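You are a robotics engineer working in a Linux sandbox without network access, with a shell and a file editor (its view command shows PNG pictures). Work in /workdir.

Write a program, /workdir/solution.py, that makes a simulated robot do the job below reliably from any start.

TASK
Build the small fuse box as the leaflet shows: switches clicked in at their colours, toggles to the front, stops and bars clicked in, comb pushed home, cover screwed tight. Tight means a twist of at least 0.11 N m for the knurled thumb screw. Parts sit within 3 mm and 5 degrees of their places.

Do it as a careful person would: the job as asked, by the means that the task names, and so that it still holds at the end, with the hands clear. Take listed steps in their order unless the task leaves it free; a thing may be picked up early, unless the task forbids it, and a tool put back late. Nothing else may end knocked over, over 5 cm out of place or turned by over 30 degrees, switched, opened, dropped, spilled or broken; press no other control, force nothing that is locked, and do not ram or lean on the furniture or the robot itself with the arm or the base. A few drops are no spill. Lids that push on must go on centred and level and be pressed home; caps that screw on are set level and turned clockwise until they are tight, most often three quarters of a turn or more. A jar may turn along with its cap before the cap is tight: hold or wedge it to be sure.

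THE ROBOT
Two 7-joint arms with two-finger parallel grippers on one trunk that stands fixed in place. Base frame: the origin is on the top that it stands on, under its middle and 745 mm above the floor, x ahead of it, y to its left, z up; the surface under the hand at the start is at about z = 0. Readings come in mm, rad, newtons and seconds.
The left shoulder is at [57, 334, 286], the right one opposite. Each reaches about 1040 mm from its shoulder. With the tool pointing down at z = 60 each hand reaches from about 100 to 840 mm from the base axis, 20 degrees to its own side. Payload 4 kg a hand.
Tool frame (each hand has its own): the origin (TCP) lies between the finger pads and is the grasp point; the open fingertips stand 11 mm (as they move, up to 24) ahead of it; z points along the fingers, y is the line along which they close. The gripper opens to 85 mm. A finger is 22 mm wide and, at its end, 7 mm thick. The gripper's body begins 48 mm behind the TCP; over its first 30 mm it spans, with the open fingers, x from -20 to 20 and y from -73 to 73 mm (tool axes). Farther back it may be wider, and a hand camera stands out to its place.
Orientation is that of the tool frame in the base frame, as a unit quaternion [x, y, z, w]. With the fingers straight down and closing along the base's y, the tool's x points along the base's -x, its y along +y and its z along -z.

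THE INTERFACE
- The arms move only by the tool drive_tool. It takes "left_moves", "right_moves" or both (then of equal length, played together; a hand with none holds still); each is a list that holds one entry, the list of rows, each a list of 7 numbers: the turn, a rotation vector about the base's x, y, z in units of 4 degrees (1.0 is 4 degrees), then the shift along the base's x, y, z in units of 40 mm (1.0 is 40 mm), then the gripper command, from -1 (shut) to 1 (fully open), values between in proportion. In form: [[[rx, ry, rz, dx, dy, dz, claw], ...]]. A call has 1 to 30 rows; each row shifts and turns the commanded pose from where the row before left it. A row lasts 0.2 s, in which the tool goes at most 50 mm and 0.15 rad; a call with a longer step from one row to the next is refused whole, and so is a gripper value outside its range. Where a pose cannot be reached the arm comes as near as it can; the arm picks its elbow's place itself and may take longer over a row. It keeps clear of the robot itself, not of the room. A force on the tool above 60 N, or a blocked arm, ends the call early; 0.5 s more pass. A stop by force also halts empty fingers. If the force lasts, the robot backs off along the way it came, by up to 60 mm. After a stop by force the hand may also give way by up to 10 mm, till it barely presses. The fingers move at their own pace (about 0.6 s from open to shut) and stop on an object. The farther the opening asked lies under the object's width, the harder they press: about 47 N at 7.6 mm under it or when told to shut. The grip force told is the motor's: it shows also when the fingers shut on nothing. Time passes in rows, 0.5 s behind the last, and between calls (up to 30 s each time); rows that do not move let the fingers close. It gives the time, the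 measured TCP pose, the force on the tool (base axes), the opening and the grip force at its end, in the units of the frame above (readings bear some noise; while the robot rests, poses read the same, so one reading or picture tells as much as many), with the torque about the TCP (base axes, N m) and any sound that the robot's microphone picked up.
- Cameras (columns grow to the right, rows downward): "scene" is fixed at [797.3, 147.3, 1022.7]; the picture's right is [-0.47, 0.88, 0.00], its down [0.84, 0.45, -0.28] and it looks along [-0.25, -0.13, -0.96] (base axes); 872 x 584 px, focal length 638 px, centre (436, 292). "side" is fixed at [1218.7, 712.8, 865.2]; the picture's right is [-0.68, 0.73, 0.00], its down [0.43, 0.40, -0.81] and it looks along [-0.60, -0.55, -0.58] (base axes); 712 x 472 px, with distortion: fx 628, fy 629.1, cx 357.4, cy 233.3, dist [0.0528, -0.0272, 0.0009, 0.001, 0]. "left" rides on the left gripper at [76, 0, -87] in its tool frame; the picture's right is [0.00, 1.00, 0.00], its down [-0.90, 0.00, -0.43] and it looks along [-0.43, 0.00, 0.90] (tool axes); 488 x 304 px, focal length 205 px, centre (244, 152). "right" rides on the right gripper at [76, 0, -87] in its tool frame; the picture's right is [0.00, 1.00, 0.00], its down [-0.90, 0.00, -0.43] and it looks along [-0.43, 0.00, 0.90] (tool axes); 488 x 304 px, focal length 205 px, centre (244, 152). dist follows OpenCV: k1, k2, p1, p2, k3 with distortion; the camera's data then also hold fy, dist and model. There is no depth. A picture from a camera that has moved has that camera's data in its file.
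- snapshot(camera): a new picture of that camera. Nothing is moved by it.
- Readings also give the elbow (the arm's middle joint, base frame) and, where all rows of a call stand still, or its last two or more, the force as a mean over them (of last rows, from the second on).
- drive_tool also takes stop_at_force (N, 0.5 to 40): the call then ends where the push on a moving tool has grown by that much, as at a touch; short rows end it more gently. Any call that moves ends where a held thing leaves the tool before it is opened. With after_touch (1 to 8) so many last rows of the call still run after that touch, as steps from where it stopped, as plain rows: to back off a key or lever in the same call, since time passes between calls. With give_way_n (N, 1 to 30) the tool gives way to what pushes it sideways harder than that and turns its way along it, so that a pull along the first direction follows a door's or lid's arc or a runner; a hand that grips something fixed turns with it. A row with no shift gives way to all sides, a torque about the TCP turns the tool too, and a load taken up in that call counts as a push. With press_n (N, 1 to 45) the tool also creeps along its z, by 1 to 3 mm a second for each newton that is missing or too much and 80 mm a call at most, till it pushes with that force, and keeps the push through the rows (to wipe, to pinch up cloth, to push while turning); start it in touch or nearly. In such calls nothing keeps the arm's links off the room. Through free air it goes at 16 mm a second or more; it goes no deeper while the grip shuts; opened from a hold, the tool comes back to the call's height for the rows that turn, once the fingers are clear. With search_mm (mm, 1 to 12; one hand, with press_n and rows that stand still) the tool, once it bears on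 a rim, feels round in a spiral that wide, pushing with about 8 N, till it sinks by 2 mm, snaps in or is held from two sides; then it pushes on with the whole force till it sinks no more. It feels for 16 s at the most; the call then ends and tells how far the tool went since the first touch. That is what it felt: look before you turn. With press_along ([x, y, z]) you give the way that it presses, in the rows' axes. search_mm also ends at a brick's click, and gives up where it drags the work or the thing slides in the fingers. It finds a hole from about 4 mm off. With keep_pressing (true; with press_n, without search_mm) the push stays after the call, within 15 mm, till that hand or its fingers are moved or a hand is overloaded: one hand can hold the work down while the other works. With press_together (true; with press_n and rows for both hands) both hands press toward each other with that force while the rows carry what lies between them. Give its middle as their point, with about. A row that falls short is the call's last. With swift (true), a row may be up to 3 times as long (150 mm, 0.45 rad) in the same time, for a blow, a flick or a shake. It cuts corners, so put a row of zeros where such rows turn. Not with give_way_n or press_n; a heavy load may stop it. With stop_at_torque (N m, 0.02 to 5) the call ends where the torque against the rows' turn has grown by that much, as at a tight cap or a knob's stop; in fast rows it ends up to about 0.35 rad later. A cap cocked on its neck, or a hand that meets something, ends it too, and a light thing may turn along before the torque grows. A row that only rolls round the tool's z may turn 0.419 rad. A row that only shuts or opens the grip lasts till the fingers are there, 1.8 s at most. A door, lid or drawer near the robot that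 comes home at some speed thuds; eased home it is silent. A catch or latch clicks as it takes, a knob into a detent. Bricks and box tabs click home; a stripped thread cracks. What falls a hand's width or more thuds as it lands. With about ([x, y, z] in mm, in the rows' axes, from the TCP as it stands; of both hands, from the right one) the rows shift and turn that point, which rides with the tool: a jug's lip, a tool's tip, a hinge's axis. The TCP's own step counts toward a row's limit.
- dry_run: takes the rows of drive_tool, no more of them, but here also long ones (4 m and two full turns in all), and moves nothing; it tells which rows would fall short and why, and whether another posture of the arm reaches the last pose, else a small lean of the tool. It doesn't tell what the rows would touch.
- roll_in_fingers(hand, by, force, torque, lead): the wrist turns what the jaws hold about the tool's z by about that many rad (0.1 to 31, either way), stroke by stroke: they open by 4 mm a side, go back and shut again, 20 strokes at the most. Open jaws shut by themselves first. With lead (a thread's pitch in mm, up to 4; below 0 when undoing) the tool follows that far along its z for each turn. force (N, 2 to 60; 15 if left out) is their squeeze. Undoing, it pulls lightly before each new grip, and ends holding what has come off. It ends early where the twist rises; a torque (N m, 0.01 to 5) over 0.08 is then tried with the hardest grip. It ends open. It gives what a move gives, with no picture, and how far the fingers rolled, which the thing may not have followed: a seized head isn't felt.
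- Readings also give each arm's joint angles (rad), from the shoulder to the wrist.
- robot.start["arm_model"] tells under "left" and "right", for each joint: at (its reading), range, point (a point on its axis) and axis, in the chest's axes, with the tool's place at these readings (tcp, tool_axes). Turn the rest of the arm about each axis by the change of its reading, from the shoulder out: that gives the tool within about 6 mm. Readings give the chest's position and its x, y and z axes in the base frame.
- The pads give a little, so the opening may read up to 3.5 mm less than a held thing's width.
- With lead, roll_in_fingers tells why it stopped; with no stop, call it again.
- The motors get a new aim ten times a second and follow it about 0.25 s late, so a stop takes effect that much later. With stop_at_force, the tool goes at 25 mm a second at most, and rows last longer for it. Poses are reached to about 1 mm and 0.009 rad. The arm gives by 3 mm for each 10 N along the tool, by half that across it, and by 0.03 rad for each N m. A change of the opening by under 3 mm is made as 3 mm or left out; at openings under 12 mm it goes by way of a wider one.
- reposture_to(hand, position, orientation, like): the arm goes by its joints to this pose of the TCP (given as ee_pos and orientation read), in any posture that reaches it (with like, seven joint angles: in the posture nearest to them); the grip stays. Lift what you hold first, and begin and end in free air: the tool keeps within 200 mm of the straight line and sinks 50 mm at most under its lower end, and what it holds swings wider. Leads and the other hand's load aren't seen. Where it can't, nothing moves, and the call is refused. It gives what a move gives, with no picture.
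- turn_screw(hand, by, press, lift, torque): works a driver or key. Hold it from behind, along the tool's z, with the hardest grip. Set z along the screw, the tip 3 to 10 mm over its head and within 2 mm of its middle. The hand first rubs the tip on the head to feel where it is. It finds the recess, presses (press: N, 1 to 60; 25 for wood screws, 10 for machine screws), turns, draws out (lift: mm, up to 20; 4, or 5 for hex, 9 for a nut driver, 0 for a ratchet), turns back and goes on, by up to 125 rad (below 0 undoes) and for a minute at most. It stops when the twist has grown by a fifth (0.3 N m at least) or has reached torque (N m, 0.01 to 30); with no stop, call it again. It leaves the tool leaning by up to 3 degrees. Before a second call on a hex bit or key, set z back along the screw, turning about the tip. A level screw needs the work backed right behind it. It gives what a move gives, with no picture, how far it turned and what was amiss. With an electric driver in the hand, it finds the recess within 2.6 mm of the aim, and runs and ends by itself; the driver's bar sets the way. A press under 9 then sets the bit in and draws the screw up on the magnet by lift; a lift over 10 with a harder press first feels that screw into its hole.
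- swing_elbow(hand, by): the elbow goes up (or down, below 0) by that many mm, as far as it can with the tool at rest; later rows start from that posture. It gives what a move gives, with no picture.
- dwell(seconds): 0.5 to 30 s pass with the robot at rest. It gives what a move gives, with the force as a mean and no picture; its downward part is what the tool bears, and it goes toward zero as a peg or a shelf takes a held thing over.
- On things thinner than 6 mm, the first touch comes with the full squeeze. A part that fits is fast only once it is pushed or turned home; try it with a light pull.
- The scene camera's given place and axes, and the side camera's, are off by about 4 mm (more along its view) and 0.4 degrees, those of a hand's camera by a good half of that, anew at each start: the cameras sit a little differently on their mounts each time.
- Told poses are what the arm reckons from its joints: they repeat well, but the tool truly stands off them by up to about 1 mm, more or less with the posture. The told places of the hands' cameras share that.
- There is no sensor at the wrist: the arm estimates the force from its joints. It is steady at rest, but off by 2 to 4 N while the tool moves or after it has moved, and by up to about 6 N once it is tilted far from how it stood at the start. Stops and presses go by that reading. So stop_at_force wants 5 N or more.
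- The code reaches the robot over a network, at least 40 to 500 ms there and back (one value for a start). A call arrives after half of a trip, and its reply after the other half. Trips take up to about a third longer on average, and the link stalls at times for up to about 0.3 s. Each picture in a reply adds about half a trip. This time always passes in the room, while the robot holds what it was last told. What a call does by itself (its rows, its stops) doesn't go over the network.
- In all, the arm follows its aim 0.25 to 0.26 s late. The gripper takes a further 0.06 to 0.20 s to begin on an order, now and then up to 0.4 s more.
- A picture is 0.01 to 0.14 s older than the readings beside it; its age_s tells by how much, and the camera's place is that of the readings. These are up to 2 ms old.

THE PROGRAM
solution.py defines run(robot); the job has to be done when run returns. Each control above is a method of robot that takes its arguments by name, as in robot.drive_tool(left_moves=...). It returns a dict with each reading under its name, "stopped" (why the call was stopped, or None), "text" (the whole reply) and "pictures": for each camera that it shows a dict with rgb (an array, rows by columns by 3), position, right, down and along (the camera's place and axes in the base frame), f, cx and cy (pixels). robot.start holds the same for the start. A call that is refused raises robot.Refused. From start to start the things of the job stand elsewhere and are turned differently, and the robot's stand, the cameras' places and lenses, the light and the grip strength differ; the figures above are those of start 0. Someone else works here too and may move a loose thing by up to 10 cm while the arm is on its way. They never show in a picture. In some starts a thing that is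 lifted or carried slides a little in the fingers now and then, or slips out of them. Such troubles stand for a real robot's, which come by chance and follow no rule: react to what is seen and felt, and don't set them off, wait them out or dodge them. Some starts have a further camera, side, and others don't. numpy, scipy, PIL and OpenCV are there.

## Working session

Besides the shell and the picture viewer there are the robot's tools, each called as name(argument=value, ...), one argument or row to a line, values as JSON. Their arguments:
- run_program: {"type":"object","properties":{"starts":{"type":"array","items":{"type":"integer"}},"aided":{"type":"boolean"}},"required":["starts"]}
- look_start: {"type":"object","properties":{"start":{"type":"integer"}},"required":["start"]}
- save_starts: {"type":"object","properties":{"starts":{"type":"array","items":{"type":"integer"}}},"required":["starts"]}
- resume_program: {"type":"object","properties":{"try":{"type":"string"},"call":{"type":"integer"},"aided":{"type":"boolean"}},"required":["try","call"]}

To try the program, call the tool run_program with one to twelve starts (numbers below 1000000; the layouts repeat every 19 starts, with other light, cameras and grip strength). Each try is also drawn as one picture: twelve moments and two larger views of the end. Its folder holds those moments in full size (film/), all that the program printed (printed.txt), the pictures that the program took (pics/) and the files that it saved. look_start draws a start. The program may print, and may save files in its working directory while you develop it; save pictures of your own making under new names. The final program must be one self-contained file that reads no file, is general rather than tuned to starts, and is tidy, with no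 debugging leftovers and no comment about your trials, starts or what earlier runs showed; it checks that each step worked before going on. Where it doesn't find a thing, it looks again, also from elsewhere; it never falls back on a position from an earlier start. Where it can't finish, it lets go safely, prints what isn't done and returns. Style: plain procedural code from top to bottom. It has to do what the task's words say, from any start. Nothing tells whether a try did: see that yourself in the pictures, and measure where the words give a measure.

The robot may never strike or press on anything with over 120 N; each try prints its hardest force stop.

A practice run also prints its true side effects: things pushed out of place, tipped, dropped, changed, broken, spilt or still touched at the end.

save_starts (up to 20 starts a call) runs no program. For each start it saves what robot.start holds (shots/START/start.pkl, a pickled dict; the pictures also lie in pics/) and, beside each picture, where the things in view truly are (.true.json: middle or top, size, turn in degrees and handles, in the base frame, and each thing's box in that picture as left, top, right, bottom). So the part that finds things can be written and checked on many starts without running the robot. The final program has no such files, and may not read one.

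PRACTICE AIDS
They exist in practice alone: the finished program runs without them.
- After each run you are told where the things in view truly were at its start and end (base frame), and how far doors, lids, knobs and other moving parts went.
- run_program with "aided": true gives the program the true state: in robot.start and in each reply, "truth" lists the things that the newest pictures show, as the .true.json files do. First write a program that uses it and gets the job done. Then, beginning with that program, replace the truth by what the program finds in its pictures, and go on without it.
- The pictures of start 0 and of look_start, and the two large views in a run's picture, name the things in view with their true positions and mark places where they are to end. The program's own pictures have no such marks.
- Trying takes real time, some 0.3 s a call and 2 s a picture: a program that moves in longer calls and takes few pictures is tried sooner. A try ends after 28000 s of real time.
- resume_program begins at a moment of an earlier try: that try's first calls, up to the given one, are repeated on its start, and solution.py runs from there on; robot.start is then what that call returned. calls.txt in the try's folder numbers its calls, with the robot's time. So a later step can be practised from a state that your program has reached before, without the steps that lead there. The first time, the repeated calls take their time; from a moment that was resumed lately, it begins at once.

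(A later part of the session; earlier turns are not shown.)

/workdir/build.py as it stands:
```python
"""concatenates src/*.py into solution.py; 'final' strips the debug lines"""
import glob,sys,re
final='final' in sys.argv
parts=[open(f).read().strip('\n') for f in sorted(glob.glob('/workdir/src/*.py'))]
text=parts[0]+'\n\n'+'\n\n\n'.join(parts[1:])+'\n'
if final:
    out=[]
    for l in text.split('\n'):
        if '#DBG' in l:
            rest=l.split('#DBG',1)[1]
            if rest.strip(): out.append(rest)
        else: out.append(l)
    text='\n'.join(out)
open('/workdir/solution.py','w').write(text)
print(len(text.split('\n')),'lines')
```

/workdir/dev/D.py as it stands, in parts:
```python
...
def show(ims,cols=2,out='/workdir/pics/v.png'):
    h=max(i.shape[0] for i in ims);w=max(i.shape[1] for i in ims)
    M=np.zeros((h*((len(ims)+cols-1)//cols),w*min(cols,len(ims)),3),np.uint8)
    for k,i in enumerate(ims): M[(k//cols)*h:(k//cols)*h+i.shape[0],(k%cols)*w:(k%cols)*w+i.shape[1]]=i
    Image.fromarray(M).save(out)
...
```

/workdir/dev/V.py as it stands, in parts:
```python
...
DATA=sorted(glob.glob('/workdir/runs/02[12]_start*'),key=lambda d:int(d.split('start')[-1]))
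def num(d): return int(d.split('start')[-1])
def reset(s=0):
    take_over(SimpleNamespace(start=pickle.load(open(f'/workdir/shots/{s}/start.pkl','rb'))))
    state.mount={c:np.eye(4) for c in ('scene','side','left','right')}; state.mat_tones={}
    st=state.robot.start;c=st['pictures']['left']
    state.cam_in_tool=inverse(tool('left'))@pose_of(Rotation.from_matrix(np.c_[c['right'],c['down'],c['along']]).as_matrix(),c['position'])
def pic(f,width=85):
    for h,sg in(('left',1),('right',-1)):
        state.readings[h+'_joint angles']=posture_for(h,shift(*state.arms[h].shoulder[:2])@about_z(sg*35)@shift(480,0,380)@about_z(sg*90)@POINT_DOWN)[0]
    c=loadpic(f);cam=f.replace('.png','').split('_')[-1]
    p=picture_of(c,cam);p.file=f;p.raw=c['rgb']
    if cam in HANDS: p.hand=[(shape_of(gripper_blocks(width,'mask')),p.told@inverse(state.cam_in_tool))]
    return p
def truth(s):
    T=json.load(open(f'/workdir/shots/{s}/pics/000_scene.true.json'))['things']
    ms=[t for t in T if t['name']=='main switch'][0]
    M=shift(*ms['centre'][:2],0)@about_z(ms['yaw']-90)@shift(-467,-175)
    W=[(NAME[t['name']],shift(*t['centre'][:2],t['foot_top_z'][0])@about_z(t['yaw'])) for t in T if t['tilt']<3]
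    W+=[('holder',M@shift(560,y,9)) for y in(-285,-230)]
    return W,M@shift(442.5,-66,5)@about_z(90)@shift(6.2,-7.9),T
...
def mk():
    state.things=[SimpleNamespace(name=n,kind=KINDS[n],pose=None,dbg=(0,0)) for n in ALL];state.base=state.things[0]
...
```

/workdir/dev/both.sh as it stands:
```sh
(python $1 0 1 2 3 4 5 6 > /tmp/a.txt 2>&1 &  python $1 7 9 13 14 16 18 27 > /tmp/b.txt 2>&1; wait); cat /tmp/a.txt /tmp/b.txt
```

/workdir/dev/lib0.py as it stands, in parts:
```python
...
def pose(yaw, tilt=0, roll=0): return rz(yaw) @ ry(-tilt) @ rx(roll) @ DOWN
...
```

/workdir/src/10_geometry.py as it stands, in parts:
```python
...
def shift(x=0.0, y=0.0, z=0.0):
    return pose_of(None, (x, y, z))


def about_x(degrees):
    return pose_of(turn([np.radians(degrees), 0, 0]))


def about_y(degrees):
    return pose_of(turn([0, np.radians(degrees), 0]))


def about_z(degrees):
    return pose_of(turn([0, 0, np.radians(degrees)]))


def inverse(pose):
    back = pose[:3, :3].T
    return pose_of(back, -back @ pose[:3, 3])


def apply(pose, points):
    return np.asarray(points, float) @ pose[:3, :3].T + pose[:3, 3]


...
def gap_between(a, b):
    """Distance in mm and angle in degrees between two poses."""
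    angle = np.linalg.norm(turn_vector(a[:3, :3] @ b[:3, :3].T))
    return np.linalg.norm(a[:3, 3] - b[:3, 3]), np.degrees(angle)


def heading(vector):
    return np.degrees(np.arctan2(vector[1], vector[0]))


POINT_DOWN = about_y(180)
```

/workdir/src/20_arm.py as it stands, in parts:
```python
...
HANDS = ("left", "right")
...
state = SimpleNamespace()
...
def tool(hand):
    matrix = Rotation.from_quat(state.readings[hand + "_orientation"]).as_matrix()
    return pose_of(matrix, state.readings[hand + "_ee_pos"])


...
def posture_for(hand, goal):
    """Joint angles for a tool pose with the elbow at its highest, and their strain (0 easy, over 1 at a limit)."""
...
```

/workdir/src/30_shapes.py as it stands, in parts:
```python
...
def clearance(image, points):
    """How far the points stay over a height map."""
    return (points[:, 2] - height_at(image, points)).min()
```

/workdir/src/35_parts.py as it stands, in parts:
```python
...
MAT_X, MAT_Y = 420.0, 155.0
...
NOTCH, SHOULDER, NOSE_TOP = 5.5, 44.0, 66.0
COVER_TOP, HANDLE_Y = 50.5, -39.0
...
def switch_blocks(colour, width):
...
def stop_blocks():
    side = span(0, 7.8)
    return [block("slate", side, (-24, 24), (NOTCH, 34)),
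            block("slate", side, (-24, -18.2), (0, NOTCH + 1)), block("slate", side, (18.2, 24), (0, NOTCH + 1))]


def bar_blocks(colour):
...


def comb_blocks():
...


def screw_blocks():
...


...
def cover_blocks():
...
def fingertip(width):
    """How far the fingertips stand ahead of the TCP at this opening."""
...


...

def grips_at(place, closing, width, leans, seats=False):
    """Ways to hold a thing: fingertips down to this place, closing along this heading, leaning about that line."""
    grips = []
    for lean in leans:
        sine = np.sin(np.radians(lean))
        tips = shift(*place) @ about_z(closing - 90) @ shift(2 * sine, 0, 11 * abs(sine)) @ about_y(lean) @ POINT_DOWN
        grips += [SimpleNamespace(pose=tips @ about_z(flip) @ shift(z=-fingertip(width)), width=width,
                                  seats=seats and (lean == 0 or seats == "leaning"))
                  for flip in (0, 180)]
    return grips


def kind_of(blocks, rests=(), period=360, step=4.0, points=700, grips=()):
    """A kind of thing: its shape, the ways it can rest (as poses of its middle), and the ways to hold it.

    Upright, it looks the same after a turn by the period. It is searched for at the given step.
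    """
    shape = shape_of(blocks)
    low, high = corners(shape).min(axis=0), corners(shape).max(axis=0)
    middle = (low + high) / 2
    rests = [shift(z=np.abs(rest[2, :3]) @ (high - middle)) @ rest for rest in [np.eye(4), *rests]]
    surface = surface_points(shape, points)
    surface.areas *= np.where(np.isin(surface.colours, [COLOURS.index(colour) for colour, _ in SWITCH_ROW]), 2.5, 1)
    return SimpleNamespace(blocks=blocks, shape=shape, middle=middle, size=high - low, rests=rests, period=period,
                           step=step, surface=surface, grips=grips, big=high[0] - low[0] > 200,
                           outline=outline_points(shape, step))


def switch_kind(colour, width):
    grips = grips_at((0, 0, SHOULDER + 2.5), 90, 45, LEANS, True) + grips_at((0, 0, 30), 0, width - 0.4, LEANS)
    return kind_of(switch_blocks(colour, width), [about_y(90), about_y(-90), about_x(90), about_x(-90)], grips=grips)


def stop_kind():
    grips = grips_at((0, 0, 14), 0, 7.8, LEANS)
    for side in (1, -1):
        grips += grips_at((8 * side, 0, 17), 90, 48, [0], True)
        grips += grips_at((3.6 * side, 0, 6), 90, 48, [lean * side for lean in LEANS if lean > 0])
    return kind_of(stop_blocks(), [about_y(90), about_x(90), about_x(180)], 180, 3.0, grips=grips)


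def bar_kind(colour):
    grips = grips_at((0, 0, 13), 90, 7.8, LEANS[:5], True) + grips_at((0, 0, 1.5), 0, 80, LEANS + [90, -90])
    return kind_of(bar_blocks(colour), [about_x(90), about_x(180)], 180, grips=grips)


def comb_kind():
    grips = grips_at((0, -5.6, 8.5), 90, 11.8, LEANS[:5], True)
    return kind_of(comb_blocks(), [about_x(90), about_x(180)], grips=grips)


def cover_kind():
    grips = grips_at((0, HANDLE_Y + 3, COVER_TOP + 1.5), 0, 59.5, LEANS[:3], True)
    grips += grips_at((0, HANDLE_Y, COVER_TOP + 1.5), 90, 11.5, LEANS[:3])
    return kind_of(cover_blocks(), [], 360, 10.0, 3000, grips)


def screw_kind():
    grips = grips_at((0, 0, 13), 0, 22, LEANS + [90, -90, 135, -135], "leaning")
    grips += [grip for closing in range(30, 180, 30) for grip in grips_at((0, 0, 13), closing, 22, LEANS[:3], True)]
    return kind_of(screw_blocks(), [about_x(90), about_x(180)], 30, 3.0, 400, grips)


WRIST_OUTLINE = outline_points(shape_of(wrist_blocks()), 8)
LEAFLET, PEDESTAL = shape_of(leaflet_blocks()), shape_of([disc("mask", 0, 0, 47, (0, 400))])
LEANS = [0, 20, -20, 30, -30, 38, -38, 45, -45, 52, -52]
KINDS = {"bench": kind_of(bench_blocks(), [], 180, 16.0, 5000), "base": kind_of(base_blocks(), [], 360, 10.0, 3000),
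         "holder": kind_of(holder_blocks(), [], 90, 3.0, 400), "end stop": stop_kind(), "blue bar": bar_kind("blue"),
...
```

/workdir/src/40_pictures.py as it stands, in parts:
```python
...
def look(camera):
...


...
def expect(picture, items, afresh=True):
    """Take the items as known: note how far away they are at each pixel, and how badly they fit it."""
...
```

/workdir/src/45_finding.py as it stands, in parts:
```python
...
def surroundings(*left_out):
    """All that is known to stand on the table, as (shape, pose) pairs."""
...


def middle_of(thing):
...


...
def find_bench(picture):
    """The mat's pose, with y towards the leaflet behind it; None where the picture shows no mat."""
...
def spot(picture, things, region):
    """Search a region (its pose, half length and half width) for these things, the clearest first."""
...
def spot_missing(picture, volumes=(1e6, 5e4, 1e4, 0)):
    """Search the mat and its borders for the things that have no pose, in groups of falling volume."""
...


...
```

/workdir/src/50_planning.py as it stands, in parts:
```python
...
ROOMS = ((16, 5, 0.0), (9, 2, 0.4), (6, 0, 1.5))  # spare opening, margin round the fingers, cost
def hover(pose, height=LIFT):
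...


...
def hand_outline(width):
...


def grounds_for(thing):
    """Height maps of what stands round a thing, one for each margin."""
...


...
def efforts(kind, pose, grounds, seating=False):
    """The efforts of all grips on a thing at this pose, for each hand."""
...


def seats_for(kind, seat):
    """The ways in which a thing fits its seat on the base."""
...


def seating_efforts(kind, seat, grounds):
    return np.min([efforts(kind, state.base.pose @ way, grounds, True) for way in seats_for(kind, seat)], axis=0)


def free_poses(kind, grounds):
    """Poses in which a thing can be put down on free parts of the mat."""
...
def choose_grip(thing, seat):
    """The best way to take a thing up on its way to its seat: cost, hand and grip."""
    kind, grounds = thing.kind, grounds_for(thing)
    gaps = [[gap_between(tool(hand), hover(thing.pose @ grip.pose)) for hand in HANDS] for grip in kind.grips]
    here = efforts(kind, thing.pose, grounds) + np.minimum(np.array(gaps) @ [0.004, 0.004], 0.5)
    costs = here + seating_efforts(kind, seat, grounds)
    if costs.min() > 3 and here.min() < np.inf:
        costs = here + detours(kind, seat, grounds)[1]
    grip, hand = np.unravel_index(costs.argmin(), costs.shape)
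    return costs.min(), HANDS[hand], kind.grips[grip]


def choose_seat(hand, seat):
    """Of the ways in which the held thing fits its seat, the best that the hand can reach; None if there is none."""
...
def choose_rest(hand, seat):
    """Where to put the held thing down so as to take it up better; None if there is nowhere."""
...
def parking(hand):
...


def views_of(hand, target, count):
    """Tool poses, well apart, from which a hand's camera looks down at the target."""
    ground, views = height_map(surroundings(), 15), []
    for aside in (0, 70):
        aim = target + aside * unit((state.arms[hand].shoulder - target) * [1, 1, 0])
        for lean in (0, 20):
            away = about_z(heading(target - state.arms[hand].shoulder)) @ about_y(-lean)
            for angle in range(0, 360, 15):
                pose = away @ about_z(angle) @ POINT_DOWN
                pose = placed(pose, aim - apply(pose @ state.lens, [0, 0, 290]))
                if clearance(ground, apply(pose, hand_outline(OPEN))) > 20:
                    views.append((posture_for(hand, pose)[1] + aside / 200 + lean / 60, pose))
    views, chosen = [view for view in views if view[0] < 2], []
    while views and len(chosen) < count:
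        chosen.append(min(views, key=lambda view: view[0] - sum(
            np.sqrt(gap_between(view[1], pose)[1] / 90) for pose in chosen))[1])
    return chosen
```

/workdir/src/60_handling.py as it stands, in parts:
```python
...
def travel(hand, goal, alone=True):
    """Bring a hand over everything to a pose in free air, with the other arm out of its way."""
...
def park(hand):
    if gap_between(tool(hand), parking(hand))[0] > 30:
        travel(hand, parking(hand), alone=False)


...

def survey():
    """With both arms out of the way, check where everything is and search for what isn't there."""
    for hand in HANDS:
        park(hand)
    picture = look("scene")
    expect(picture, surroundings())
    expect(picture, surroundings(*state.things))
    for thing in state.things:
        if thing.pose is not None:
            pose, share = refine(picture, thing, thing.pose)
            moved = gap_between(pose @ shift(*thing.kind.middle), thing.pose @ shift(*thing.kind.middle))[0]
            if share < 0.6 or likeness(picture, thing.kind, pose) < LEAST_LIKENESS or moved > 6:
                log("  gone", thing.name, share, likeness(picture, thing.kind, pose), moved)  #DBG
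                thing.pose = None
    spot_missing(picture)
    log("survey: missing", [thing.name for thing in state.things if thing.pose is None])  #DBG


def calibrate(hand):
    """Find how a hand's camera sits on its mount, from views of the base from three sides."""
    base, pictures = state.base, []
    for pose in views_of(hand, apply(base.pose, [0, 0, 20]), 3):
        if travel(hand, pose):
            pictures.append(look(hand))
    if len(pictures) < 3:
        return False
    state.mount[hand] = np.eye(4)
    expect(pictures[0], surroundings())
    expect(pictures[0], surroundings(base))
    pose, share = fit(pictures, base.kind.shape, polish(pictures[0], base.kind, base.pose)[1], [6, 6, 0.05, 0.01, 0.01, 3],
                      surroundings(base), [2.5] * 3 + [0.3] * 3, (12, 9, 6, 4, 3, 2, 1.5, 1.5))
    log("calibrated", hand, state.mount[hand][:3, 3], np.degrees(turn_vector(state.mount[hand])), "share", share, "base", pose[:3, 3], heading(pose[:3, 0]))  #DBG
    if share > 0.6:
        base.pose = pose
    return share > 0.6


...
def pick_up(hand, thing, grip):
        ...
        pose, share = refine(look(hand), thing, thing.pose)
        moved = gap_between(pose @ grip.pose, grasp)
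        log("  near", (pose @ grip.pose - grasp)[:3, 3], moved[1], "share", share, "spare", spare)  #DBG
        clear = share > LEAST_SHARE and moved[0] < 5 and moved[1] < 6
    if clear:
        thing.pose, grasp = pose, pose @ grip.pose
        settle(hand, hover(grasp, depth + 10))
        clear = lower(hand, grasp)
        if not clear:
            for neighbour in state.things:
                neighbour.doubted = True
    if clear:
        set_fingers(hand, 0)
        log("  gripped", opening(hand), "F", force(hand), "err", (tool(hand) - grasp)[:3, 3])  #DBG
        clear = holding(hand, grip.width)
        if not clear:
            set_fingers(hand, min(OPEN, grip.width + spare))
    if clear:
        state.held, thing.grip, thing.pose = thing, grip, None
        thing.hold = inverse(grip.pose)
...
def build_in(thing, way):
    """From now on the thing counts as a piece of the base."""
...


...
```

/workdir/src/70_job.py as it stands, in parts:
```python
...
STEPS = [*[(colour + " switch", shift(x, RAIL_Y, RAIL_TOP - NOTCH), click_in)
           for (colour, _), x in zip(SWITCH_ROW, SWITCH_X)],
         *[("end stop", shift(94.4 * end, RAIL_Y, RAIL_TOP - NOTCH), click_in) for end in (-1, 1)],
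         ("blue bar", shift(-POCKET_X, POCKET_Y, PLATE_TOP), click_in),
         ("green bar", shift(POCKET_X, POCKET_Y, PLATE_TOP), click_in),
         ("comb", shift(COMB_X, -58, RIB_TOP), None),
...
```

```bash
cd /workdir; cat > dev/t9.py <<'E'
from V import *
def log(*a): pass
import L; L.log=log
for d in DATA:
    s=num(d)
    if len(sys.argv)>1 and str(s) not in sys.argv: continue
    reset(s);W,B,T=truth(s);mk();state.held=None
    state.lens=state.cam_in_tool
    p=pic(sorted(glob.glob(d+f'/pics/*_scene.png'))[1])
    state.bench=find_bench(p);spot_missing(p)
    t=time.time();out=[]
    print(s,'views',[[round(heading(v[:3,0])) for v in views_of(h,apply(state.base.pose,[0,0,20]),3)] for h in HANDS],end=' ')
    for name,seat,_ in STEPS:
        for leg in range(4):
            plans=[(*choose_grip(th,seat),th) for th in state.things if th.name==name and th.pose is not None]
            cost,hand,grip,th=min(plans,key=lambda p:p[0])
            if cost==np.inf: out.append(name+' INF');state.things=[x for x in state.things if x is not th];break
            lean=np.degrees(np.arccos(-(th.pose@grip.pose)[2,2]*.99999))
            state.held,th.grip,th.hold,p0,th.pose=th,grip,inverse(grip.pose),th.pose,None
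            way=choose_seat(hand,seat)
            out.append(f'{name[:3]}:{hand[0]}{cost:.1f}'+(f'/{lean:.0f}' if lean>2 else ''))
            if way is not None:
                state.held=None;build_in(th,way);break
            th.pose=choose_rest(hand,seat);state.held=None;out[-1]+='>'
    print(' '.join(out),round(time.time()-t))
E
sh dev/both.sh dev/t9.py 2>&1 | cut -c1-420
```

```text
0 views [[163, -17, -107], [-120, 60, -30]] red:l0.5 dar:l0.5 orange switch INF yel:l0.5 yellow switch INF ora:l0.5 purple switch INF pur:r0.5 end:l2.0 end:l2.0 blu:l1.0 gre:l2.0 com:r0.9 cov:r0.5 scr:r0.5 scr:r5.8> scr:r2.8/52 11
1 views [[165, -15, -105], [-117, 63, -27]] red:l0.5 dar:l0.5 orange switch INF yel:l0.5 yellow switch INF ora:l0.5 purple switch INF pur:r0.5 end:l2.0 end:l2.0 blu:l2.0 gre:l8.2> gre:l5.2/38> gre:l0.9 com:r2.0 cov:r0.5 scr:r0.5 scr:r0.5 10
2 views [[172, -8, -98], [-114, 66, -24]] red:l0.5 dark switch INF ora:l0.5 yellow switch INF yel:l0.5 orange switch INF pur:r0.5 purple switch INF end:r2.0 end:r0.9 blu:l0.9 gre:r2.5 com:r6.0/30> com:r2.0 cov:r0.5 scr:r1.4 scr:r1.7/20 6
3 views [[172, -8, -98], [-115, 65, -25]] red:l0.5 dar:l0.8 orange switch INF yel:l0.5 yellow switch INF ora:l0.5 purple switch INF pur:l0.5 end:l2.8 end:l5.0/20> end:l2.0 blu:l5.0/20> blu:l2.0 green bar INF com:r1.8 cov:l0.5 scr:r0.5 scr:r0.5 10
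4 views [[166, -14, -104], [-123, 57, -33]] Traceback (most recent call last):
  File "/workdir/dev/t9.py", line 16, in <module>
    cost,hand,grip,th=min(plans,key=lambda p:p[0])
                      ~~~^^^^^^^^^^^^^^^^^^^^^^^^^
ValueError: min() iterable argument is empty
7 views [[170, -10, -100], [-118, 62, -28]] red:l0.6 dar:l0.5 orange switch INF yel:l0.5 yellow switch INF ora:l0.5 purple switch INF pur:l0.5 end:l2.7 end:l5.0/20> end:l2.0 blu:l2.6 gre:l3.9/20> gre:l0.9 com:r3.3 cov:l0.5 scr:r0.5 scr:l0.5 10
9 views [[173, -7, -97], [-115, 65, -25]] red:l0.5 dar:l0.6 orange switch INF yel:l0.5 yellow switch INF ora:l0.5 purple switch INF pur:l0.5 end:l2.4 end:l5.0/20> end:l2.0 blu:l3.1 gre:l5.0/20> gre:l2.0 com:r3.0 cov:l0.5 scr:l0.5 scr:l0.7 10
13 views [[162, -18, -108], [-120, 60, -30]] red:l0.5 dar:l0.5 orange switch INF yel:l0.5 yellow switch INF ora:l0.5 purple switch INF pur:r0.5 end:l2.0 end:l2.0 blu:l2.0 gre:l0.9 com:r2.0 cov:r0.5 scr:r0.5 scr:r0.5 6
14 views [[158, -7, -112], [-126, 54, -36]] red:r0.5 dar:l0.5 orange switch INF yel:l0.5 yellow switch INF ora:l0.5 purple switch INF pur:r0.5 end:r2.0 end:l2.0 blu:l9.3> blu:r6.3/45> blu:l2.0 gre:l0.9 com:r2.0 cov:r0.5 scr:r0.5 scr:r0.5 11
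16 views [[172, -8, -98], [-109, 71, -19]] red:l0.5 dar:l0.5 orange switch INF yel:l0.5 yellow switch INF ora:r0.5 purple switch INF pur:l0.8 end:l2.0 end:l2.0 blu:l8.2> blu:r5.2/45> blu:l0.9 gre:l0.9 com:r0.9 cov:r0.5 scr:r0.5 scr:r0.5 9
18 views [[172, -8, -98], [-112, 68, -22]] red:l0.5 dar:l0.6 orange switch INF yel:l0.5 yellow switch INF ora:l0.5 purple switch INF pur:l0.5 end:l2.3 end:l5.0/20> end:l2.0 blu:l2.8 gre:l5.0/20> gre:l2.0 com:l3.1 cov:l0.5 scr:l0.5 scr:l0.5 10
27 views [[178, -2, -92], [-105, 75, -15]] red:l0.5 dar:l0.5 orange switch INF yel:r0.5 yellow switch INF ora:r0.5 purple switch INF pur:l0.8 end:l2.0 end:l2.0 blu:l2.0 gre:l0.9 com:r2.0 cov:r0.5 scr:l0.7 scr:r0.5 6
```

```bash
cd /workdir; python - <<'E'
s=open('src/35_parts.py').read()
s=s.replace('''    grips = grips_at((0, 0, SHOULDER + 2.5), 90, 45, LEANS, True) + grips_at((0, 0, 30), 0, width - 0.4, LEANS)
''','''    grips = grips_at((0, 0, SHOULDER + 2.5), 90, 45, LEANS, True) + grips_at((0, 0, 30), 0, width - 0.4, LEANS)
    if width < 22:
        grips += [grip for aside in (4, -4) for grip in grips_at((aside, 0, SHOULDER + 2.5), 90, 45, [0], True)]
''')
open('src/35_parts.py','w').write(s)
s=open('src/50_planning.py').read()
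s=s.replace('''    return np.min([efforts(kind, state.base.pose @ way, grounds, True) for way in seats_for(kind, seat)], axis=0)
''','''    exact = grounds[-1:] * len(ROOMS)
    return np.min([efforts(kind, state.base.pose @ way, exact, True) for way in seats_for(kind, seat)], axis=0)
''')
open('src/50_planning.py','w').write(s)
E
cat > dev/t8.py <<'E'
from V import *
import L
for d in DATA:
    s=num(d)
    if str(s) not in sys.argv: continue
    reset(s);W,B,T=truth(s);mk();state.held=None
    p=pic(sorted(glob.glob(d+f'/pics/*_scene.png'))[1])
    state.bench=find_bench(p);spot_missing(p)
    print(s,[t.name for t in state.things if t.pose is None])
    state.things=[t for t in state.things if t.name!='red switch' and (s!=3 or t.name in('base','cover','comb','green bar'))]
    for th in state.things:
        if th.pose is not None and th.pose[2,2]<0.5 and th.name!='screw':
            print(th.name,middle_of(th),th.pose[:3,:3].round(2).tolist())
            G=grounds_for(th)
            for g in th.kind.grips:
                P=th.pose@g.pose
                if -P[2,2]>0.46 and abs(P[2,1])<.3:
                    print('  ',g.width,P[:3,2],P[:3,0],[round(float(max(posture_for(h,q)[1] for q in(P,hover(P)))),2) for h in HANDS],[round(float(posture_for(h,P)[1]),2) for h in HANDS],[round(float(clearance(G[2],apply(P,hand_outline(round(w))))),1) for w in(g.width,g.width+6)])
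            print(len(free_poses(th.kind,G)))
E
python dev/t8.py 2 3 4
```

```text
2 ['holder']
dark switch [316.34 227.84  26.78] [[-0.0, 0.85, -0.53], [0.0, 0.53, 0.85], [1.0, 0.0, -0.0]]
   45 [ 0.46 -0.73 -0.5 ] [-0.27  0.42 -0.87] [inf, inf] [inf, inf] [-9.9, -9.9]
   45 [ 0.46 -0.73 -0.5 ] [ 0.27 -0.42  0.87] [inf, inf] [inf, inf] [-7.5, -8.0]
   45 [ 0.42 -0.67 -0.62] [-0.33  0.52 -0.79] [inf, inf] [inf, inf] [-1.6, -2.3]
   45 [ 0.42 -0.67 -0.62] [ 0.33 -0.52  0.79] [inf, inf] [inf, inf] [-1.6, -2.3]
   45 [ 0.38 -0.6  -0.71] [-0.38  0.6  -0.71] [inf, inf] [inf, inf] [2.0, 1.5]
   45 [ 0.38 -0.6  -0.71] [ 0.38 -0.6   0.71] [inf, inf] [inf, inf] [2.0, 1.5]
   45 [ 0.33 -0.52 -0.79] [-0.42  0.67 -0.62] [inf, inf] [inf, inf] [6.2, 5.9]
   45 [ 0.33 -0.52 -0.79] [ 0.42 -0.67  0.62] [inf, inf] [inf, inf] [6.2, 5.9]
58
3 ['holder', 'holder']
green bar [824.52 151.89  16.  ] [[0.2, 0.0, 0.98], [0.98, -0.0, -0.2], [0.0, 1.0, -0.0]]
   80 [-0.85  0.18 -0.5 ] [-0.49  0.1   0.87] [inf, inf] [inf, inf] [-1.5, -0.5]
   80 [-0.85  0.18 -0.5 ] [ 0.49 -0.1  -0.87] [inf, inf] [inf, inf] [-20.1, -20.1]
   80 [-0.77  0.16 -0.62] [-0.6   0.12  0.79] [inf, inf] [inf, inf] [-0.4, 0.8]
   80 [-0.77  0.16 -0.62] [ 0.6  -0.12 -0.79] [inf, inf] [inf, inf] [-0.6, -0.6]
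   80 [-0.69  0.14 -0.71] [-0.69  0.14  0.71] [inf, inf] [inf, inf] [0.6, 2.0]
   80 [-0.69  0.14 -0.71] [ 0.69 -0.14 -0.71] [inf, inf] [inf, inf] [0.6, 2.0]
   80 [-0.6   0.12 -0.79] [-0.77  0.16  0.62] [inf, inf] [inf, inf] [1.8, 3.4]
   80 [-0.6   0.12 -0.79] [ 0.77 -0.16 -0.62] [inf, inf] [inf, inf] [1.8, 3.4]
   80 [-0.  0. -1.] [-0.98  0.2   0.  ] [inf, inf] [inf, inf] [9.0, 11.0]
   80 [-0.  0. -1.] [ 0.98 -0.2  -0.  ] [inf, inf] [inf, inf] [9.0, 11.0]
216
4 ['screw', 'holder']
dark switch [551.58 308.01  26.8 ] [[-0.0, 1.0, -0.06], [-0.0, 0.06, 1.0], [1.0, 0.0, 0.0]]
   45 [ 0.05 -0.86 -0.5 ] [-0.03  0.5  -0.87] [0.0, inf] [0.0, inf] [-4.8, -4.8]
   45 [ 0.05 -0.86 -0.5 ] [ 0.03 -0.5   0.87] [0.0, inf] [0.0, inf] [13.3, 13.8]
   45 [ 0.05 -0.79 -0.62] [-0.04  0.61 -0.79] [0.0, inf] [0.0, inf] [14.4, 15.0]
   45 [ 0.05 -0.79 -0.62] [ 0.04 -0.61  0.79] [0.0, inf] [0.0, inf] [14.4, 15.0]
   45 [ 0.04 -0.71 -0.71] [-0.04  0.71 -0.71] [0.0, inf] [0.0, inf] [15.4, 16.2]
   45 [ 0.04 -0.71 -0.71] [ 0.04 -0.71  0.71] [0.0, inf] [0.0, inf] [15.4, 16.2]
   45 [ 0.04 -0.61 -0.79] [-0.05  0.79 -0.62] [0.0, inf] [0.0, inf] [16.6, 17.4]
   45 [ 0.04 -0.61 -0.79] [ 0.05 -0.79  0.62] [0.0, inf] [0.0, inf] [16.6, 17.4]
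52
```

```bash
cd /workdir; python - <<'E'
s=open('src/35_parts.py').read()
a=s.index("def grips_at(");b=s.index("def kind_of(")
s=s[:a]+'''def grips_at(place, closing, width, leans, seats=(), depth=8.0):
    """Ways to hold a thing with the fingertips down to this place, closing along this heading.

    The hand leans about that heading, either way; from the side it reaches so deep beyond the place.
    With the leans named in seats, the thing can be put into its seat.
    """
    grips = []
    for lean in sorted({side * lean for lean in leans for side in (1, -1)}):
        sine, cosine = np.sin(np.radians(lean)), np.cos(np.radians(lean))
        tips = shift(np.sign(lean) * (11 * abs(cosine) - depth) * (abs(lean) >= 30), 0, 11 * abs(sine)) @ about_y(lean)
        pose = shift(*place) @ about_z(closing - 90) @ tips @ POINT_DOWN @ shift(z=-fingertip(width))
        grips += [SimpleNamespace(pose=pose @ about_z(flip), width=width, seats=abs(lean) in seats) for flip in (0, 180)]
    return grips


'''+s[b:]
a=s.index("def switch_kind(");b=s.index("WRIST_OUTLINE =")
s=s[:a]+'''def switch_kind(colour, width):
    grips = grips_at((0, 0, SHOULDER + 2.5), 90, 45, LEANS, [0], 7.2) + grips_at((0, 0, 30), 0, width - 0.4, LEANS)
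    for aside in (4, -4) if width < 22 else ():
        grips += grips_at((aside, 0, SHOULDER + 2.5), 90, 45, [0], [0])
    return kind_of(switch_blocks(colour, width), [about_y(90), about_y(-90), about_x(90), about_x(-90)], grips=grips)


def stop_kind():
    grips = grips_at((0, 0, 14), 0, 7.8, LEANS + STEEP) + grips_at((0, 0, 6), 90, 48, LEANS[1:] + STEEP, depth=2.7)
    for aside in (8, -8):
        grips += grips_at((aside, 0, 17), 90, 48, [0], [0])
    return kind_of(stop_blocks(), [about_y(90), about_x(90), about_x(180)], 180, 3.0, grips=grips)


def bar_kind(colour):
    grips = grips_at((0, 0, 13), 90, 7.8, LEANS[:3], [0]) + grips_at((0, 0, 1.3), 0, 80, LEANS + STEEP, depth=5.7)
    return kind_of(bar_blocks(colour), [about_x(90), about_x(180)], 180, grips=grips)


def comb_kind():
    return kind_of(comb_blocks(), [about_x(90), about_x(180)], grips=grips_at((0, -5.6, 8.5), 90, 11.8, LEANS[:3], [0]))


def cover_kind():
    grips = grips_at((0, HANDLE_Y + 3, COVER_TOP + 1.5), 0, 59.5, LEANS[:2], [0])
    grips += grips_at((0, HANDLE_Y, COVER_TOP + 1.5), 90, 11.5, LEANS[:2])
    return kind_of(cover_blocks(), [], 360, 10.0, 3000, grips)


def screw_kind():
    grips = grips_at((0, 0, 13), 0, 22, LEANS + STEEP, LEANS[:6])
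    for closing in range(30, 180, 30):
        grips += grips_at((0, 0, 13), closing, 22, LEANS[:2], LEANS)
    return kind_of(screw_blocks(), [about_x(90), about_x(180)], 30, 3.0, 400, grips)


LEANS, STEEP = [0, 20, 30, 38, 45, 52, 70, 90], [110, 122, 135]
'''+s[b:]
s=s.replace("LEANS = [0, 20, -20, 30, -30, 38, -38, 45, -45, 52, -52]\n","")
open('src/35_parts.py','w').write(s)

s=open('src/60_handling.py').read()
s=s.replace('''def calibrate(hand):''','''def search_closely(name):
    """Pass a hand's camera over the mat in search of a thing that the scene camera doesn't show."""
    for x in (-330, 330, -110, 110):
        frame = state.bench @ shift(x, 0, 4)
        hand = min(HANDS, key=lambda hand: np.linalg.norm(state.arms[hand].shoulder - frame[:3, 3]))
        for pose in views_of(hand, frame[:3, 3], 2):
            missing = [thing for thing in state.things if thing.name == name and thing.pose is None]
            if missing and travel(hand, pose):
                picture = look(hand)
                expect(picture, surroundings())
                spot(picture, missing, (frame, 180, MAT_Y + 30))


def calibrate(hand):''')
s=s.replace('''            survey()
            continue
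''','''            survey()
            search_closely(name)
            continue
''')
s=s.replace('''        if not clear:
            for neighbour in state.things:
                neighbour.doubted = True
''','')
open('src/60_handling.py','w').write(s)
E
sed -i 's/cost,hand,grip,th=min(plans,key=lambda p:p\[0\])/cost,hand,grip,th=min(plans,key=lambda p:p[0],default=(np.inf,0,0,0))/' dev/t9.py
sh dev/both.sh dev/t9.py 2>&1 | cut -c1-420
```

```text
0 views [[163, -17, -107], [-120, 60, -30]] red:l0.5 dar:l0.5 ora:r0.5 yel:l0.5 yel:l0.5 ora:l0.5 pur:r0.5 pur:l0.8 end:l0.5 end:l0.5 blu:l1.0 gre:l0.9 com:r0.9 cov:r0.5 scr:r0.5 scr:r5.7> scr:r2.7/52 10
1 views [[165, -15, -105], [-117, 63, -27]] red:l0.5 dar:l0.5 ora:l0.5 yel:l0.5 yel:l0.5 ora:r0.7 pur:r0.5 pur:l0.8 end:l0.5 end:l0.5 blu:l0.9 gre:l8.2> gre:l5.2/38> gre:l0.9 com:r0.9 cov:r0.5 scr:r0.5 scr:r0.5 9
2 views [[172, -8, -98], [-114, 66, -24]] red:l0.5 dar:r7.8> dar:l4.8/52> dar:l0.5 ora:l0.5 yel:l0.5 yel:l0.5 ora:r0.5 pur:r0.5 pur:r0.5 end:r0.5 end:r0.5 blu:l0.9 gre:r1.4 com:r4.9/30> com:r0.9 cov:r0.5 scr:r1.4 scr:r1.5/20 6
3 views [[172, -8, -98], [-115, 65, -25]] red:l0.5 dar:l0.8 ora:l0.5 yel:l0.5 yel:l0.5 ora:l0.5 pur:l0.5 pur:l0.5 end:l1.3 end:l3.5/20> end:l0.5 blu:l3.9/20> blu:l0.9 gre:l9.2/20> gre:l5.2/60> gre:l0.9 com:r1.8 cov:l0.5 scr:r0.5 scr:r0.5 15
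4 views [[166, -14, -104], [-123, 57, -33]] red:l0.5 dar:l4.8/60> dar:l0.5 ora:l0.5 yel:l0.5 yel:l0.5 ora:r0.5 pur:r0.5 pur:r0.5 end:l0.5 end:l1.1 blu:l0.9 gre:l2.9> gre:r0.9 com:r0.9 cov:r0.5 scr:r0.5 screw INF 8
5 views [[173, -7, -97], [-111, 69, -21]] red:l0.5 dar:l0.6 ora:l0.5 yel:l0.5 yel:l0.5 ora:l0.5 pur:l0.5 pur:l0.5 end:l0.9 end:l3.5/20> end:l0.5 blu:r5.2/45> blu:l0.9 gre:l3.9/20> gre:l0.9 com:l1.5 cov:l0.5 scr:l0.5 scr:l0.5 13
6 views [[172, -8, -98], [-109, 71, -19]] red:l0.5 dar:l0.5 ora:l0.5 yel:l0.5 yel:l0.5 ora:l0.5 pur:l0.5 pur:l0.5 end:l0.7 end:l3.5/20> end:l0.5 blu:l9.2/20> blu:l5.2/60> blu:l0.9 gre:l3.9/20> gre:l0.9 com:l1.6 cov:l0.5 scr:r0.5 scr:r0.5 13
7 views [[170, -10, -100], [-118, 62, -28]] red:l0.6 dar:l0.5 ora:l0.5 yel:l0.5 yel:l0.5 ora:l0.5 pur:l0.5 pur:l0.5 end:l1.2 end:l3.5/20> end:l0.5 blu:l1.5 gre:l3.9/20> gre:l0.9 com:r2.2 cov:l0.5 scr:r0.5 scr:l0.5 10
9 views [[173, -7, -97], [-115, 65, -25]] red:l0.5 dar:l0.6 ora:l0.5 yel:l0.5 yel:l0.5 ora:l0.5 pur:l0.5 pur:l0.5 end:l0.9 end:l3.5/20> end:l0.5 blu:l2.0 gre:l3.9/20> gre:l0.9 com:r1.9 cov:l0.5 scr:l0.5 scr:l0.7 10
13 views [[162, -18, -108], [-120, 60, -30]] red:l0.5 dar:l0.5 ora:r0.5 yel:l0.5 yel:l0.5 ora:l0.5 pur:r0.5 pur:l1.0 end:l0.5 end:l0.5 blu:l0.9 gre:l0.9 com:r0.9 cov:r0.5 scr:r0.5 scr:r0.5 4
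14 views [[158, -7, -112], [-126, 54, -36]] red:r0.5 dar:l0.5 ora:l0.5 yel:l0.5 yel:l0.5 ora:l0.5 pur:r0.5 pur:l0.5 end:r0.5 end:l0.5 blue bar INF gre:l0.9 com:r0.9 cov:r0.5 scr:r0.5 scr:r0.5 4
16 views [[172, -8, -98], [-109, 71, -19]] red:l0.5 dar:l0.5 ora:r0.5 yel:l0.5 yel:r0.5 ora:l0.8 pur:l0.7 pur:l0.8 end:l0.5 end:l0.5 blu:l8.2> blu:r5.2/45> blu:l0.9 gre:l0.9 com:r0.9 cov:r0.5 scr:r0.5 scr:r0.5 9
18 views [[172, -8, -98], [-112, 68, -22]] red:l0.5 dar:l0.6 ora:l0.5 yel:l0.5 yel:l0.5 ora:l0.5 pur:l0.5 pur:l0.5 end:l0.8 end:l3.5/20> end:l0.5 blu:l1.7 gre:l3.9/20> gre:l0.9 com:l2.0 cov:l0.5 scr:l0.5 scr:l0.5 11
27 views [[178, -2, -92], [-105, 75, -15]] red:l0.5 dar:l0.5 ora:r0.5 yel:l0.5 yel:r0.5 ora:l0.8 pur:l0.7 pur:l0.8 end:l0.5 end:l0.5 blu:l0.9 gre:l0.9 com:r0.9 cov:r0.5 scr:l0.7 scr:r0.5 4
```

```bash
cd /workdir; python - <<'E'
s=open('src/50_planning.py').read()
s=s.replace('''    here = efforts(kind, thing.pose, grounds) + np.minimum(np.array(gaps) @ [0.004, 0.004], 0.5)
''','''    here = efforts(kind, thing.pose, grounds) + np.minimum(np.array(gaps) @ [0.004, 0.004], 0.5)
    here += [0.4 * is_parked(hand) for hand in HANDS]
''')
s=s.replace("if costs.min() > 3 and","if costs.min() > 3.4 and")
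s=s.replace('''def views_of(''','''def is_parked(hand):
    return gap_between(tool(hand), parking(hand))[0] < 30


def views_of(''')
open('src/50_planning.py','w').write(s)
s=open('src/60_handling.py').read()
s=s.replace("    if gap_between(tool(hand), parking(hand))[0] > 30:\n","    if not is_parked(hand):\n")
open('src/60_handling.py','w').write(s)
E
python build.py
```

```text
1562 lines
```

run_program(
  starts=[0,1,2,3],
)

```text
start 0: the program ran to its end; ended at 1490 s after 849 calls; force stops 0; side effects: none; picture: runs/023_start0/film.png
truly, at the start (base frame, mm): fuse box base middle [453.0, -91.0, 46.0], turned 179.0 degrees; busbar comb middle [554.0, -395.0, 16.0], turned 90.0 degrees; fuse box cover middle [407.0, -350.0, 43.0], turned 90.0 degrees; main switch middle [467.0, 175.0, 46.0], turned 90.0 degrees; earth trip middle [467.0, 243.0, 46.0], turned 90.0 degrees; orange breaker middle [350.0, 115.0, 46.0], turned 90.0 degrees; yellow breaker middle [350.0, 165.0, 46.0], turned 90.0 degrees; yellow breaker middle [467.0, 115.0, 46.0], turned 90.0 degrees; orange breaker middle [350.0, 265.0, 46.0], turned 90.0 degrees; purple breaker middle [350.0, 215.0, 46.0], turned 90.0 degrees; purple breaker middle [350.0, 315.0, 46.0], turned 90.0 degrees; rail end stop middle [446.0, 315.0, 26.0], turned -180.0 degrees; rail end stop middle [488.0, 315.0, 26.0], turned 180.0 degrees; neutral bar middle [555.0, 155.0, 20.0], turned 90.0 degrees; earth bar middle [555.0, 270.0, 20.0], turned 90.0 degrees; knurled thumb screw middle [560.0, -285.0, 23.0], turned 90.0 degrees
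truly, at the end (base frame, mm): fuse box base middle [454.0, -91.0, 46.0], turned 179.0 degrees; busbar comb middle [555.0, -395.0, 16.0], turned 90.0 degrees; fuse box cover middle [407.0, -350.0, 43.0], turned 90.0 degrees; main switch middle [526.0, -98.0, 72.0], turned 179.0 degrees; earth trip middle [490.0, -97.0, 72.0], turned 179.0 degrees; orange breaker middle [463.0, -97.0, 72.0], turned 179.0 degrees; yellow breaker middle [445.0, -96.0, 72.0], turned 179.0 degrees; yellow breaker middle [427.0, -96.0, 72.0], turned 179.0 degrees; orange breaker middle [409.0, -96.0, 72.0], turned 179.0 degrees; purple breaker middle [391.0, -95.0, 72.0], turned 179.0 degrees; purple breaker middle [373.0, -95.0, 72.0], turned 179.0 degrees; rail end stop middle [421.0, 214.0, 26.0], turned -180.0 degrees; rail end stop middle [616.0, 91.0, 10.0], turned 0.0 degrees; neutral bar middle [555.0, 155.0, 20.0], turned 90.0 degrees; earth bar middle [555.0, 270.0, 20.0], turned 90.0 degrees; knurled thumb screw middle [560.0, -285.0, 23.0], turned 90.0 degrees
done 8 1489.8

start 1: the program ran to its end; ended at 1356 s after 916 calls; force stops 0; side effects: none; picture: runs/023_start1/film.png
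truly, at the start (base frame, mm): fuse box base middle [455.0, -69.0, 46.0], turned -178.0 degrees; busbar comb middle [554.0, -395.0, 16.0], turned 90.0 degrees; fuse box cover middle [407.0, -350.0, 43.0], turned 90.0 degrees; main switch middle [467.0, 175.0, 46.0], turned 90.0 degrees; earth trip middle [467.0, 243.0, 46.0], turned 90.0 degrees; orange breaker middle [350.0, 115.0, 46.0], turned 90.0 degrees; yellow breaker middle [350.0, 165.0, 46.0], turned 90.0 degrees; yellow breaker middle [467.0, 115.0, 46.0], turned 90.0 degrees; orange breaker middle [350.0, 265.0, 46.0], turned 90.0 degrees; purple breaker middle [350.0, 215.0, 46.0], turned 90.0 degrees; purple breaker middle [350.0, 315.0, 46.0], turned 90.0 degrees; rail end stop middle [446.0, 315.0, 26.0], turned -180.0 degrees; rail end stop middle [488.0, 315.0, 26.0], turned -180.0 degrees; neutral bar middle [555.0, 155.0, 20.0], turned 90.0 degrees; earth bar middle [562.0, 261.0, 16.0], turned 96.0 degrees; knurled thumb screw middle [560.0, -285.0, 23.0], turned 90.0 degrees
truly, at the end (base frame, mm): fuse box base middle [455.0, -70.0, 46.0], turned -178.0 degrees; busbar comb middle [555.0, -395.0, 16.0], turned 90.0 degrees; fuse box cover middle [407.0, -350.0, 43.0], turned 90.0 degrees; main switch middle [527.0, -72.0, 72.0], turned -178.0 degrees; earth trip middle [491.0, -74.0, 72.0], turned -178.0 degrees; orange breaker middle [464.0, -75.0, 72.0], turned -178.0 degrees; yellow breaker middle [446.0, -75.0, 72.0], turned -178.0 degrees; yellow breaker middle [428.0, -76.0, 72.0], turned -178.0 degrees; orange breaker middle [410.0, -76.0, 72.0], turned -178.0 degrees; purple breaker middle [392.0, -77.0, 72.0], turned -178.0 degrees; purple breaker middle [374.0, -78.0, 72.0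], turned -178.0 degrees; rail end stop middle [361.0, -78.0, 52.0], turned 2.0 degrees; rail end stop middle [550.0, -72.0, 52.0], turned -178.0 degrees; neutral bar middle [508.0, 322.0, 16.0], turned 0.0 degrees; earth bar middle [562.0, 261.0, 16.0], turned 96.0 degrees; knurled thumb screw middle [560.0, -285.0, 23.0], turned 90.0 degrees
done 10 1355.7

start 2: the program ran to its end; ended at 1074 s after 695 calls; force stops 0; side effects: none; picture: runs/023_start2/film.png
truly, at the start (base frame, mm): fuse box base middle [497.0, -12.0, 46.0], turned 135.0 degrees; busbar comb middle [813.0, -170.0, 16.0], turned 135.0 degrees; fuse box cover middle [677.0, -242.0, 43.0], turned 135.0 degrees; main switch middle [348.0, 171.0, 46.0], turned 135.0 degrees; earth trip middle [314.0, 226.0, 27.0], turned 108.0 degrees; orange breaker middle [308.0, 46.0, 46.0], turned 135.0 degrees; yellow breaker middle [272.0, 81.0, 46.0], turned 135.0 degrees; yellow breaker middle [390.0, 129.0, 46.0], turned 135.0 degrees; orange breaker middle [201.0, 152.0, 46.0], turned 135.0 degrees; purple breaker middle [237.0, 117.0, 46.0], turned 135.0 degrees; purple breaker middle [166.0, 187.0, 46.0], turned 135.0 degrees; rail end stop middle [234.0, 255.0, 26.0], turned -135.0 degrees; rail end stop middle [264.0, 285.0, 26.0], turned -135.0 degrees; neutral bar middle [424.0, 219.0, 20.0], turned 135.0 degrees; earth bar middle [343.0, 301.0, 20.0], turned 135.0 degrees; knurled thumb screw middle [730.0, -101.0, 22.0], turned -170.0 degrees
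truly, at the end (base frame, mm): fuse box base middle [498.0, -12.0, 46.0], turned 135.0 degrees; busbar comb middle [813.0, -170.0, 16.0], turned 135.0 degrees; fuse box cover middle [677.0, -242.0, 43.0], turned 135.0 degrees; main switch middle [545.0, -66.0, 72.0], turned 135.0 degrees; earth trip middle [520.0, -41.0, 72.0], turned 135.0 degrees; orange breaker middle [501.0, -22.0, 72.0], turned 135.0 degrees; yellow breaker middle [475.0, 4.0, 72.0], turned 135.0 degrees; yellow breaker middle [488.0, -9.0, 72.0], turned 135.0 degrees; orange breaker middle [463.0, 17.0, 72.0], turned 135.0 degrees; purple breaker middle [450.0, 29.0, 72.0], turned 135.0 degrees; purple breaker middle [437.0, 42.0, 72.0], turned 135.0 degrees; rail end stop middle [561.0, -82.0, 52.0], turned 135.0 degrees; rail end stop middle [287.0, 165.0, 26.0], turned 0.0 degrees; neutral bar middle [424.0, 219.0, 20.0], turned 135.0 degrees; earth bar middle [343.0, 301.0, 20.0], turned 135.0 degrees; knurled thumb screw middle [701.0, -112.0, 22.0], turned 18.0 degrees
done 8 1067.5

start 3: the program ran to its end; ended at 876 s after 474 calls; force stops 0; side effects: none; picture: runs/023_start3/film.png
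truly, at the start (base frame, mm): fuse box base middle [503.0, -21.0, 46.0], turned 133.0 degrees; busbar comb middle [325.0, -318.0, 16.0], turned 45.0 degrees; fuse box cover middle [252.0, -182.0, 43.0], turned 45.0 degrees; main switch middle [666.0, 147.0, 46.0], turned 45.0 degrees; earth trip middle [714.0, 195.0, 46.0], turned 45.0 degrees; orange breaker middle [541.0, 187.0, 46.0], turned 45.0 degrees; yellow breaker middle [576.0, 223.0, 46.0], turned 45.0 degrees; yellow breaker middle [624.0, 105.0, 46.0], turned 45.0 degrees; orange breaker middle [647.0, 294.0, 46.0], turned 45.0 degrees; purple breaker middle [612.0, 258.0, 46.0], turned 45.0 degrees; purple breaker middle [682.0, 329.0, 46.0], turned 45.0 degrees; rail end stop middle [750.0, 261.0, 26.0], turned 135.0 degrees; rail end stop middle [780.0, 231.0, 26.0], turned 135.0 degrees; neutral bar middle [714.0, 71.0, 20.0], turned 45.0 degrees; earth bar middle [814.0, 146.0, 16.0], turned 78.0 degrees; knurled thumb screw middle [407.0, -244.0, 23.0], turned 45.0 degrees
truly, at the end (base frame, mm): fuse box base middle [504.0, -22.0, 46.0], turned 133.0 degrees; busbar comb middle [325.0, -318.0, 16.0], turned 45.0 degrees; fuse box cover middle [253.0, -182.0, 43.0], turned 45.0 degrees; main switch middle [550.0, -78.0, 72.0], turned 133.0 degrees; earth trip middle [525.0, -51.0, 72.0], turned 133.0 degrees; orange breaker middle [507.0, -32.0, 72.0], turned 133.0 degrees; yellow breaker middle [482.0, -5.0, 72.0], turned 133.0 degrees; yellow breaker middle [494.0, -19.0, 72.0], turned 133.0 degrees; orange breaker middle [470.0, 8.0, 72.0], turned 133.0 degrees; purple breaker middle [445.0, 34.0, 72.0], turned 133.0 degrees; purple breaker middle [457.0, 21.0, 72.0], turned 133.0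 degrees; rail end stop middle [630.0, -44.0, 37.0], turned 128.0 degrees; rail end stop middle [565.0, -94.0, 52.0], turned 134.0 degrees; neutral bar middle [714.0, 71.0, 20.0], turned 45.0 degrees; earth bar middle [814.0, 146.0, 16.0], turned 78.0 degrees; knurled thumb screw middle [407.0, -244.0, 23.0], turned 45.0 degrees
done 9 875.6
```

```bash
cd /workdir
ls runs/023_start0; head -40 runs/023_start0/log.txt | cut -c1-200
```

```text
calls.txt
film
film.png
log.txt
pics
printed.txt
solution.py
[16 43] calibrated right [-0.1,-0.4,-2.1] [0.2,0.,0.] share 0.87 base [453.1,-91.,11.] 178.92
[33 82] calibrated left [2.,-0.6,-1.4] [0.,-0.1,-0.1] share 0.88 base [453.9,-89.5,11.] 179.13
[33 82] scene correction [-0.1,9.4,-0.]
[33 82]   spot scene screw [561.1,-284.8,22.] 12.00 up 1.00 share 0.68 like 0.21
[33 82]   spot scene screw [596.9,-237.5,20.] 74.90 up 0.00 share 0.69 like 0.11
[33 82] ready: missing []
[33 82] ===== red switch
[33 82] plan left cost 0.50 grip 45 True tool [467.1,177.4,192.5] -89.94 lean 0.08
[38 94]   spot left red switch [467.5,176.1,46.] 90.22 up 1.00 share 0.94 like 0.43
[38 94] plan left cost 0.01 grip 45 True tool [467.5,176.,192.5] -89.78 lean 0.09
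[42 100]   near [-0.2,0.,-0.1] 0.08 share 0.94 spare 16
[45 105]   gripped 44.80 F [0.8,-0.2,2.9] err [-0.3,0.,-0.1]
[47 108]   hold [0.,-0.7,0.3] [-0.1,-0.3,-0.1] share 0.87 0.87 like 0.17 w 44.80
[47 108]   seat costs [0.2] slid 0.79 0.34
[52 118]   hold [1.1,0.2,0.1] [-0.1,0.,-0.2] share 0.75 0.74 like 0.17 w 44.80
[52 118]   base [0.2,0.5,-0.1] [0.,-0.1,-0.] share 0.88
[57 126]   hold [0.,-0.1,0.1] [-0.1,0.4,0.] share 0.70 0.29 like 0.18 w 44.80
[57 126]   base [0.1,0.3,0.4] [-0.,0.,-0.] share 0.80
[57 126]   lined up [-0.2,-0.4,0.6] 0.39
[61 131]   down [-0.4,0.4,0.5] [-0.8,0.7,0.9]
[68 136]   * drive_tool None ['snap'] 
[68 137]   push -104.9:1 -104.7:6 -104.7:11 -104.6:16 -104.6:21 -104.5:27 -104.4:31 -103.4:34 ['snap'] [-2.5,2.6,34.5]
[69 138]   after [-0.2,0.5,-1.] [0.5,-1.3,1.] w 44.80
[72 143]   base [0.1,-0.4,-0.6] [0.,0.,0.1] share 0.91
[72 143]   sits [-0.1,0.2,-0.] 0.27 share 0.79
[72 143] ===== dark switch
[72 143] plan left cost 0.50 grip 45 True tool [466.9,245.5,192.5] -89.91 lean 0.08
[77 153]   spot left dark switch [467.3,243.9,46.] 90.16 up 1.00 share 0.94 like 0.51
[77 153] plan left cost 0.01 grip 45 True tool [467.3,243.9,192.5] -89.84 lean 0.09
[81 159]   near [0.3,-0.2,-0.1] 0.12 share 0.90 spare 16
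[84 165]   gripped 44.80 F [-0.7,-1.3,1.5] err [-0.3,-0.4,0.7]
[85 165]   * drive_tool stopped in row 6 (left hand): the held thing left the tool; the commanded pose is now the  [] 
[86 166] put down at [473.,214.,46.] 90.22 up 1.00 tool z [-0.,-0.,-90.]
[97 181]   gone screw 0.69 0.10 0.42
[97 181] survey: missing []
[97 181] plan left cost 0.90 grip 45 True tool [465.9,246.1,192.5] -89.52 lean 0.08
[102 188]   spot left dark switch [466.2,244.6,46.] 90.52 up 1.00 share 0.95 like 0.51
[102 188] plan left cost 0.01 grip 45 True tool [466.2,244.6,192.5] -89.48 lean 0.09
[108 196]   near [0.,0.3,-0.1] 0.16 share 0.93 spare 16
[113 203]   gripped 45.20 F [-1.2,-1.7,4.2] err [-0.1,-0.3,0.2]
```

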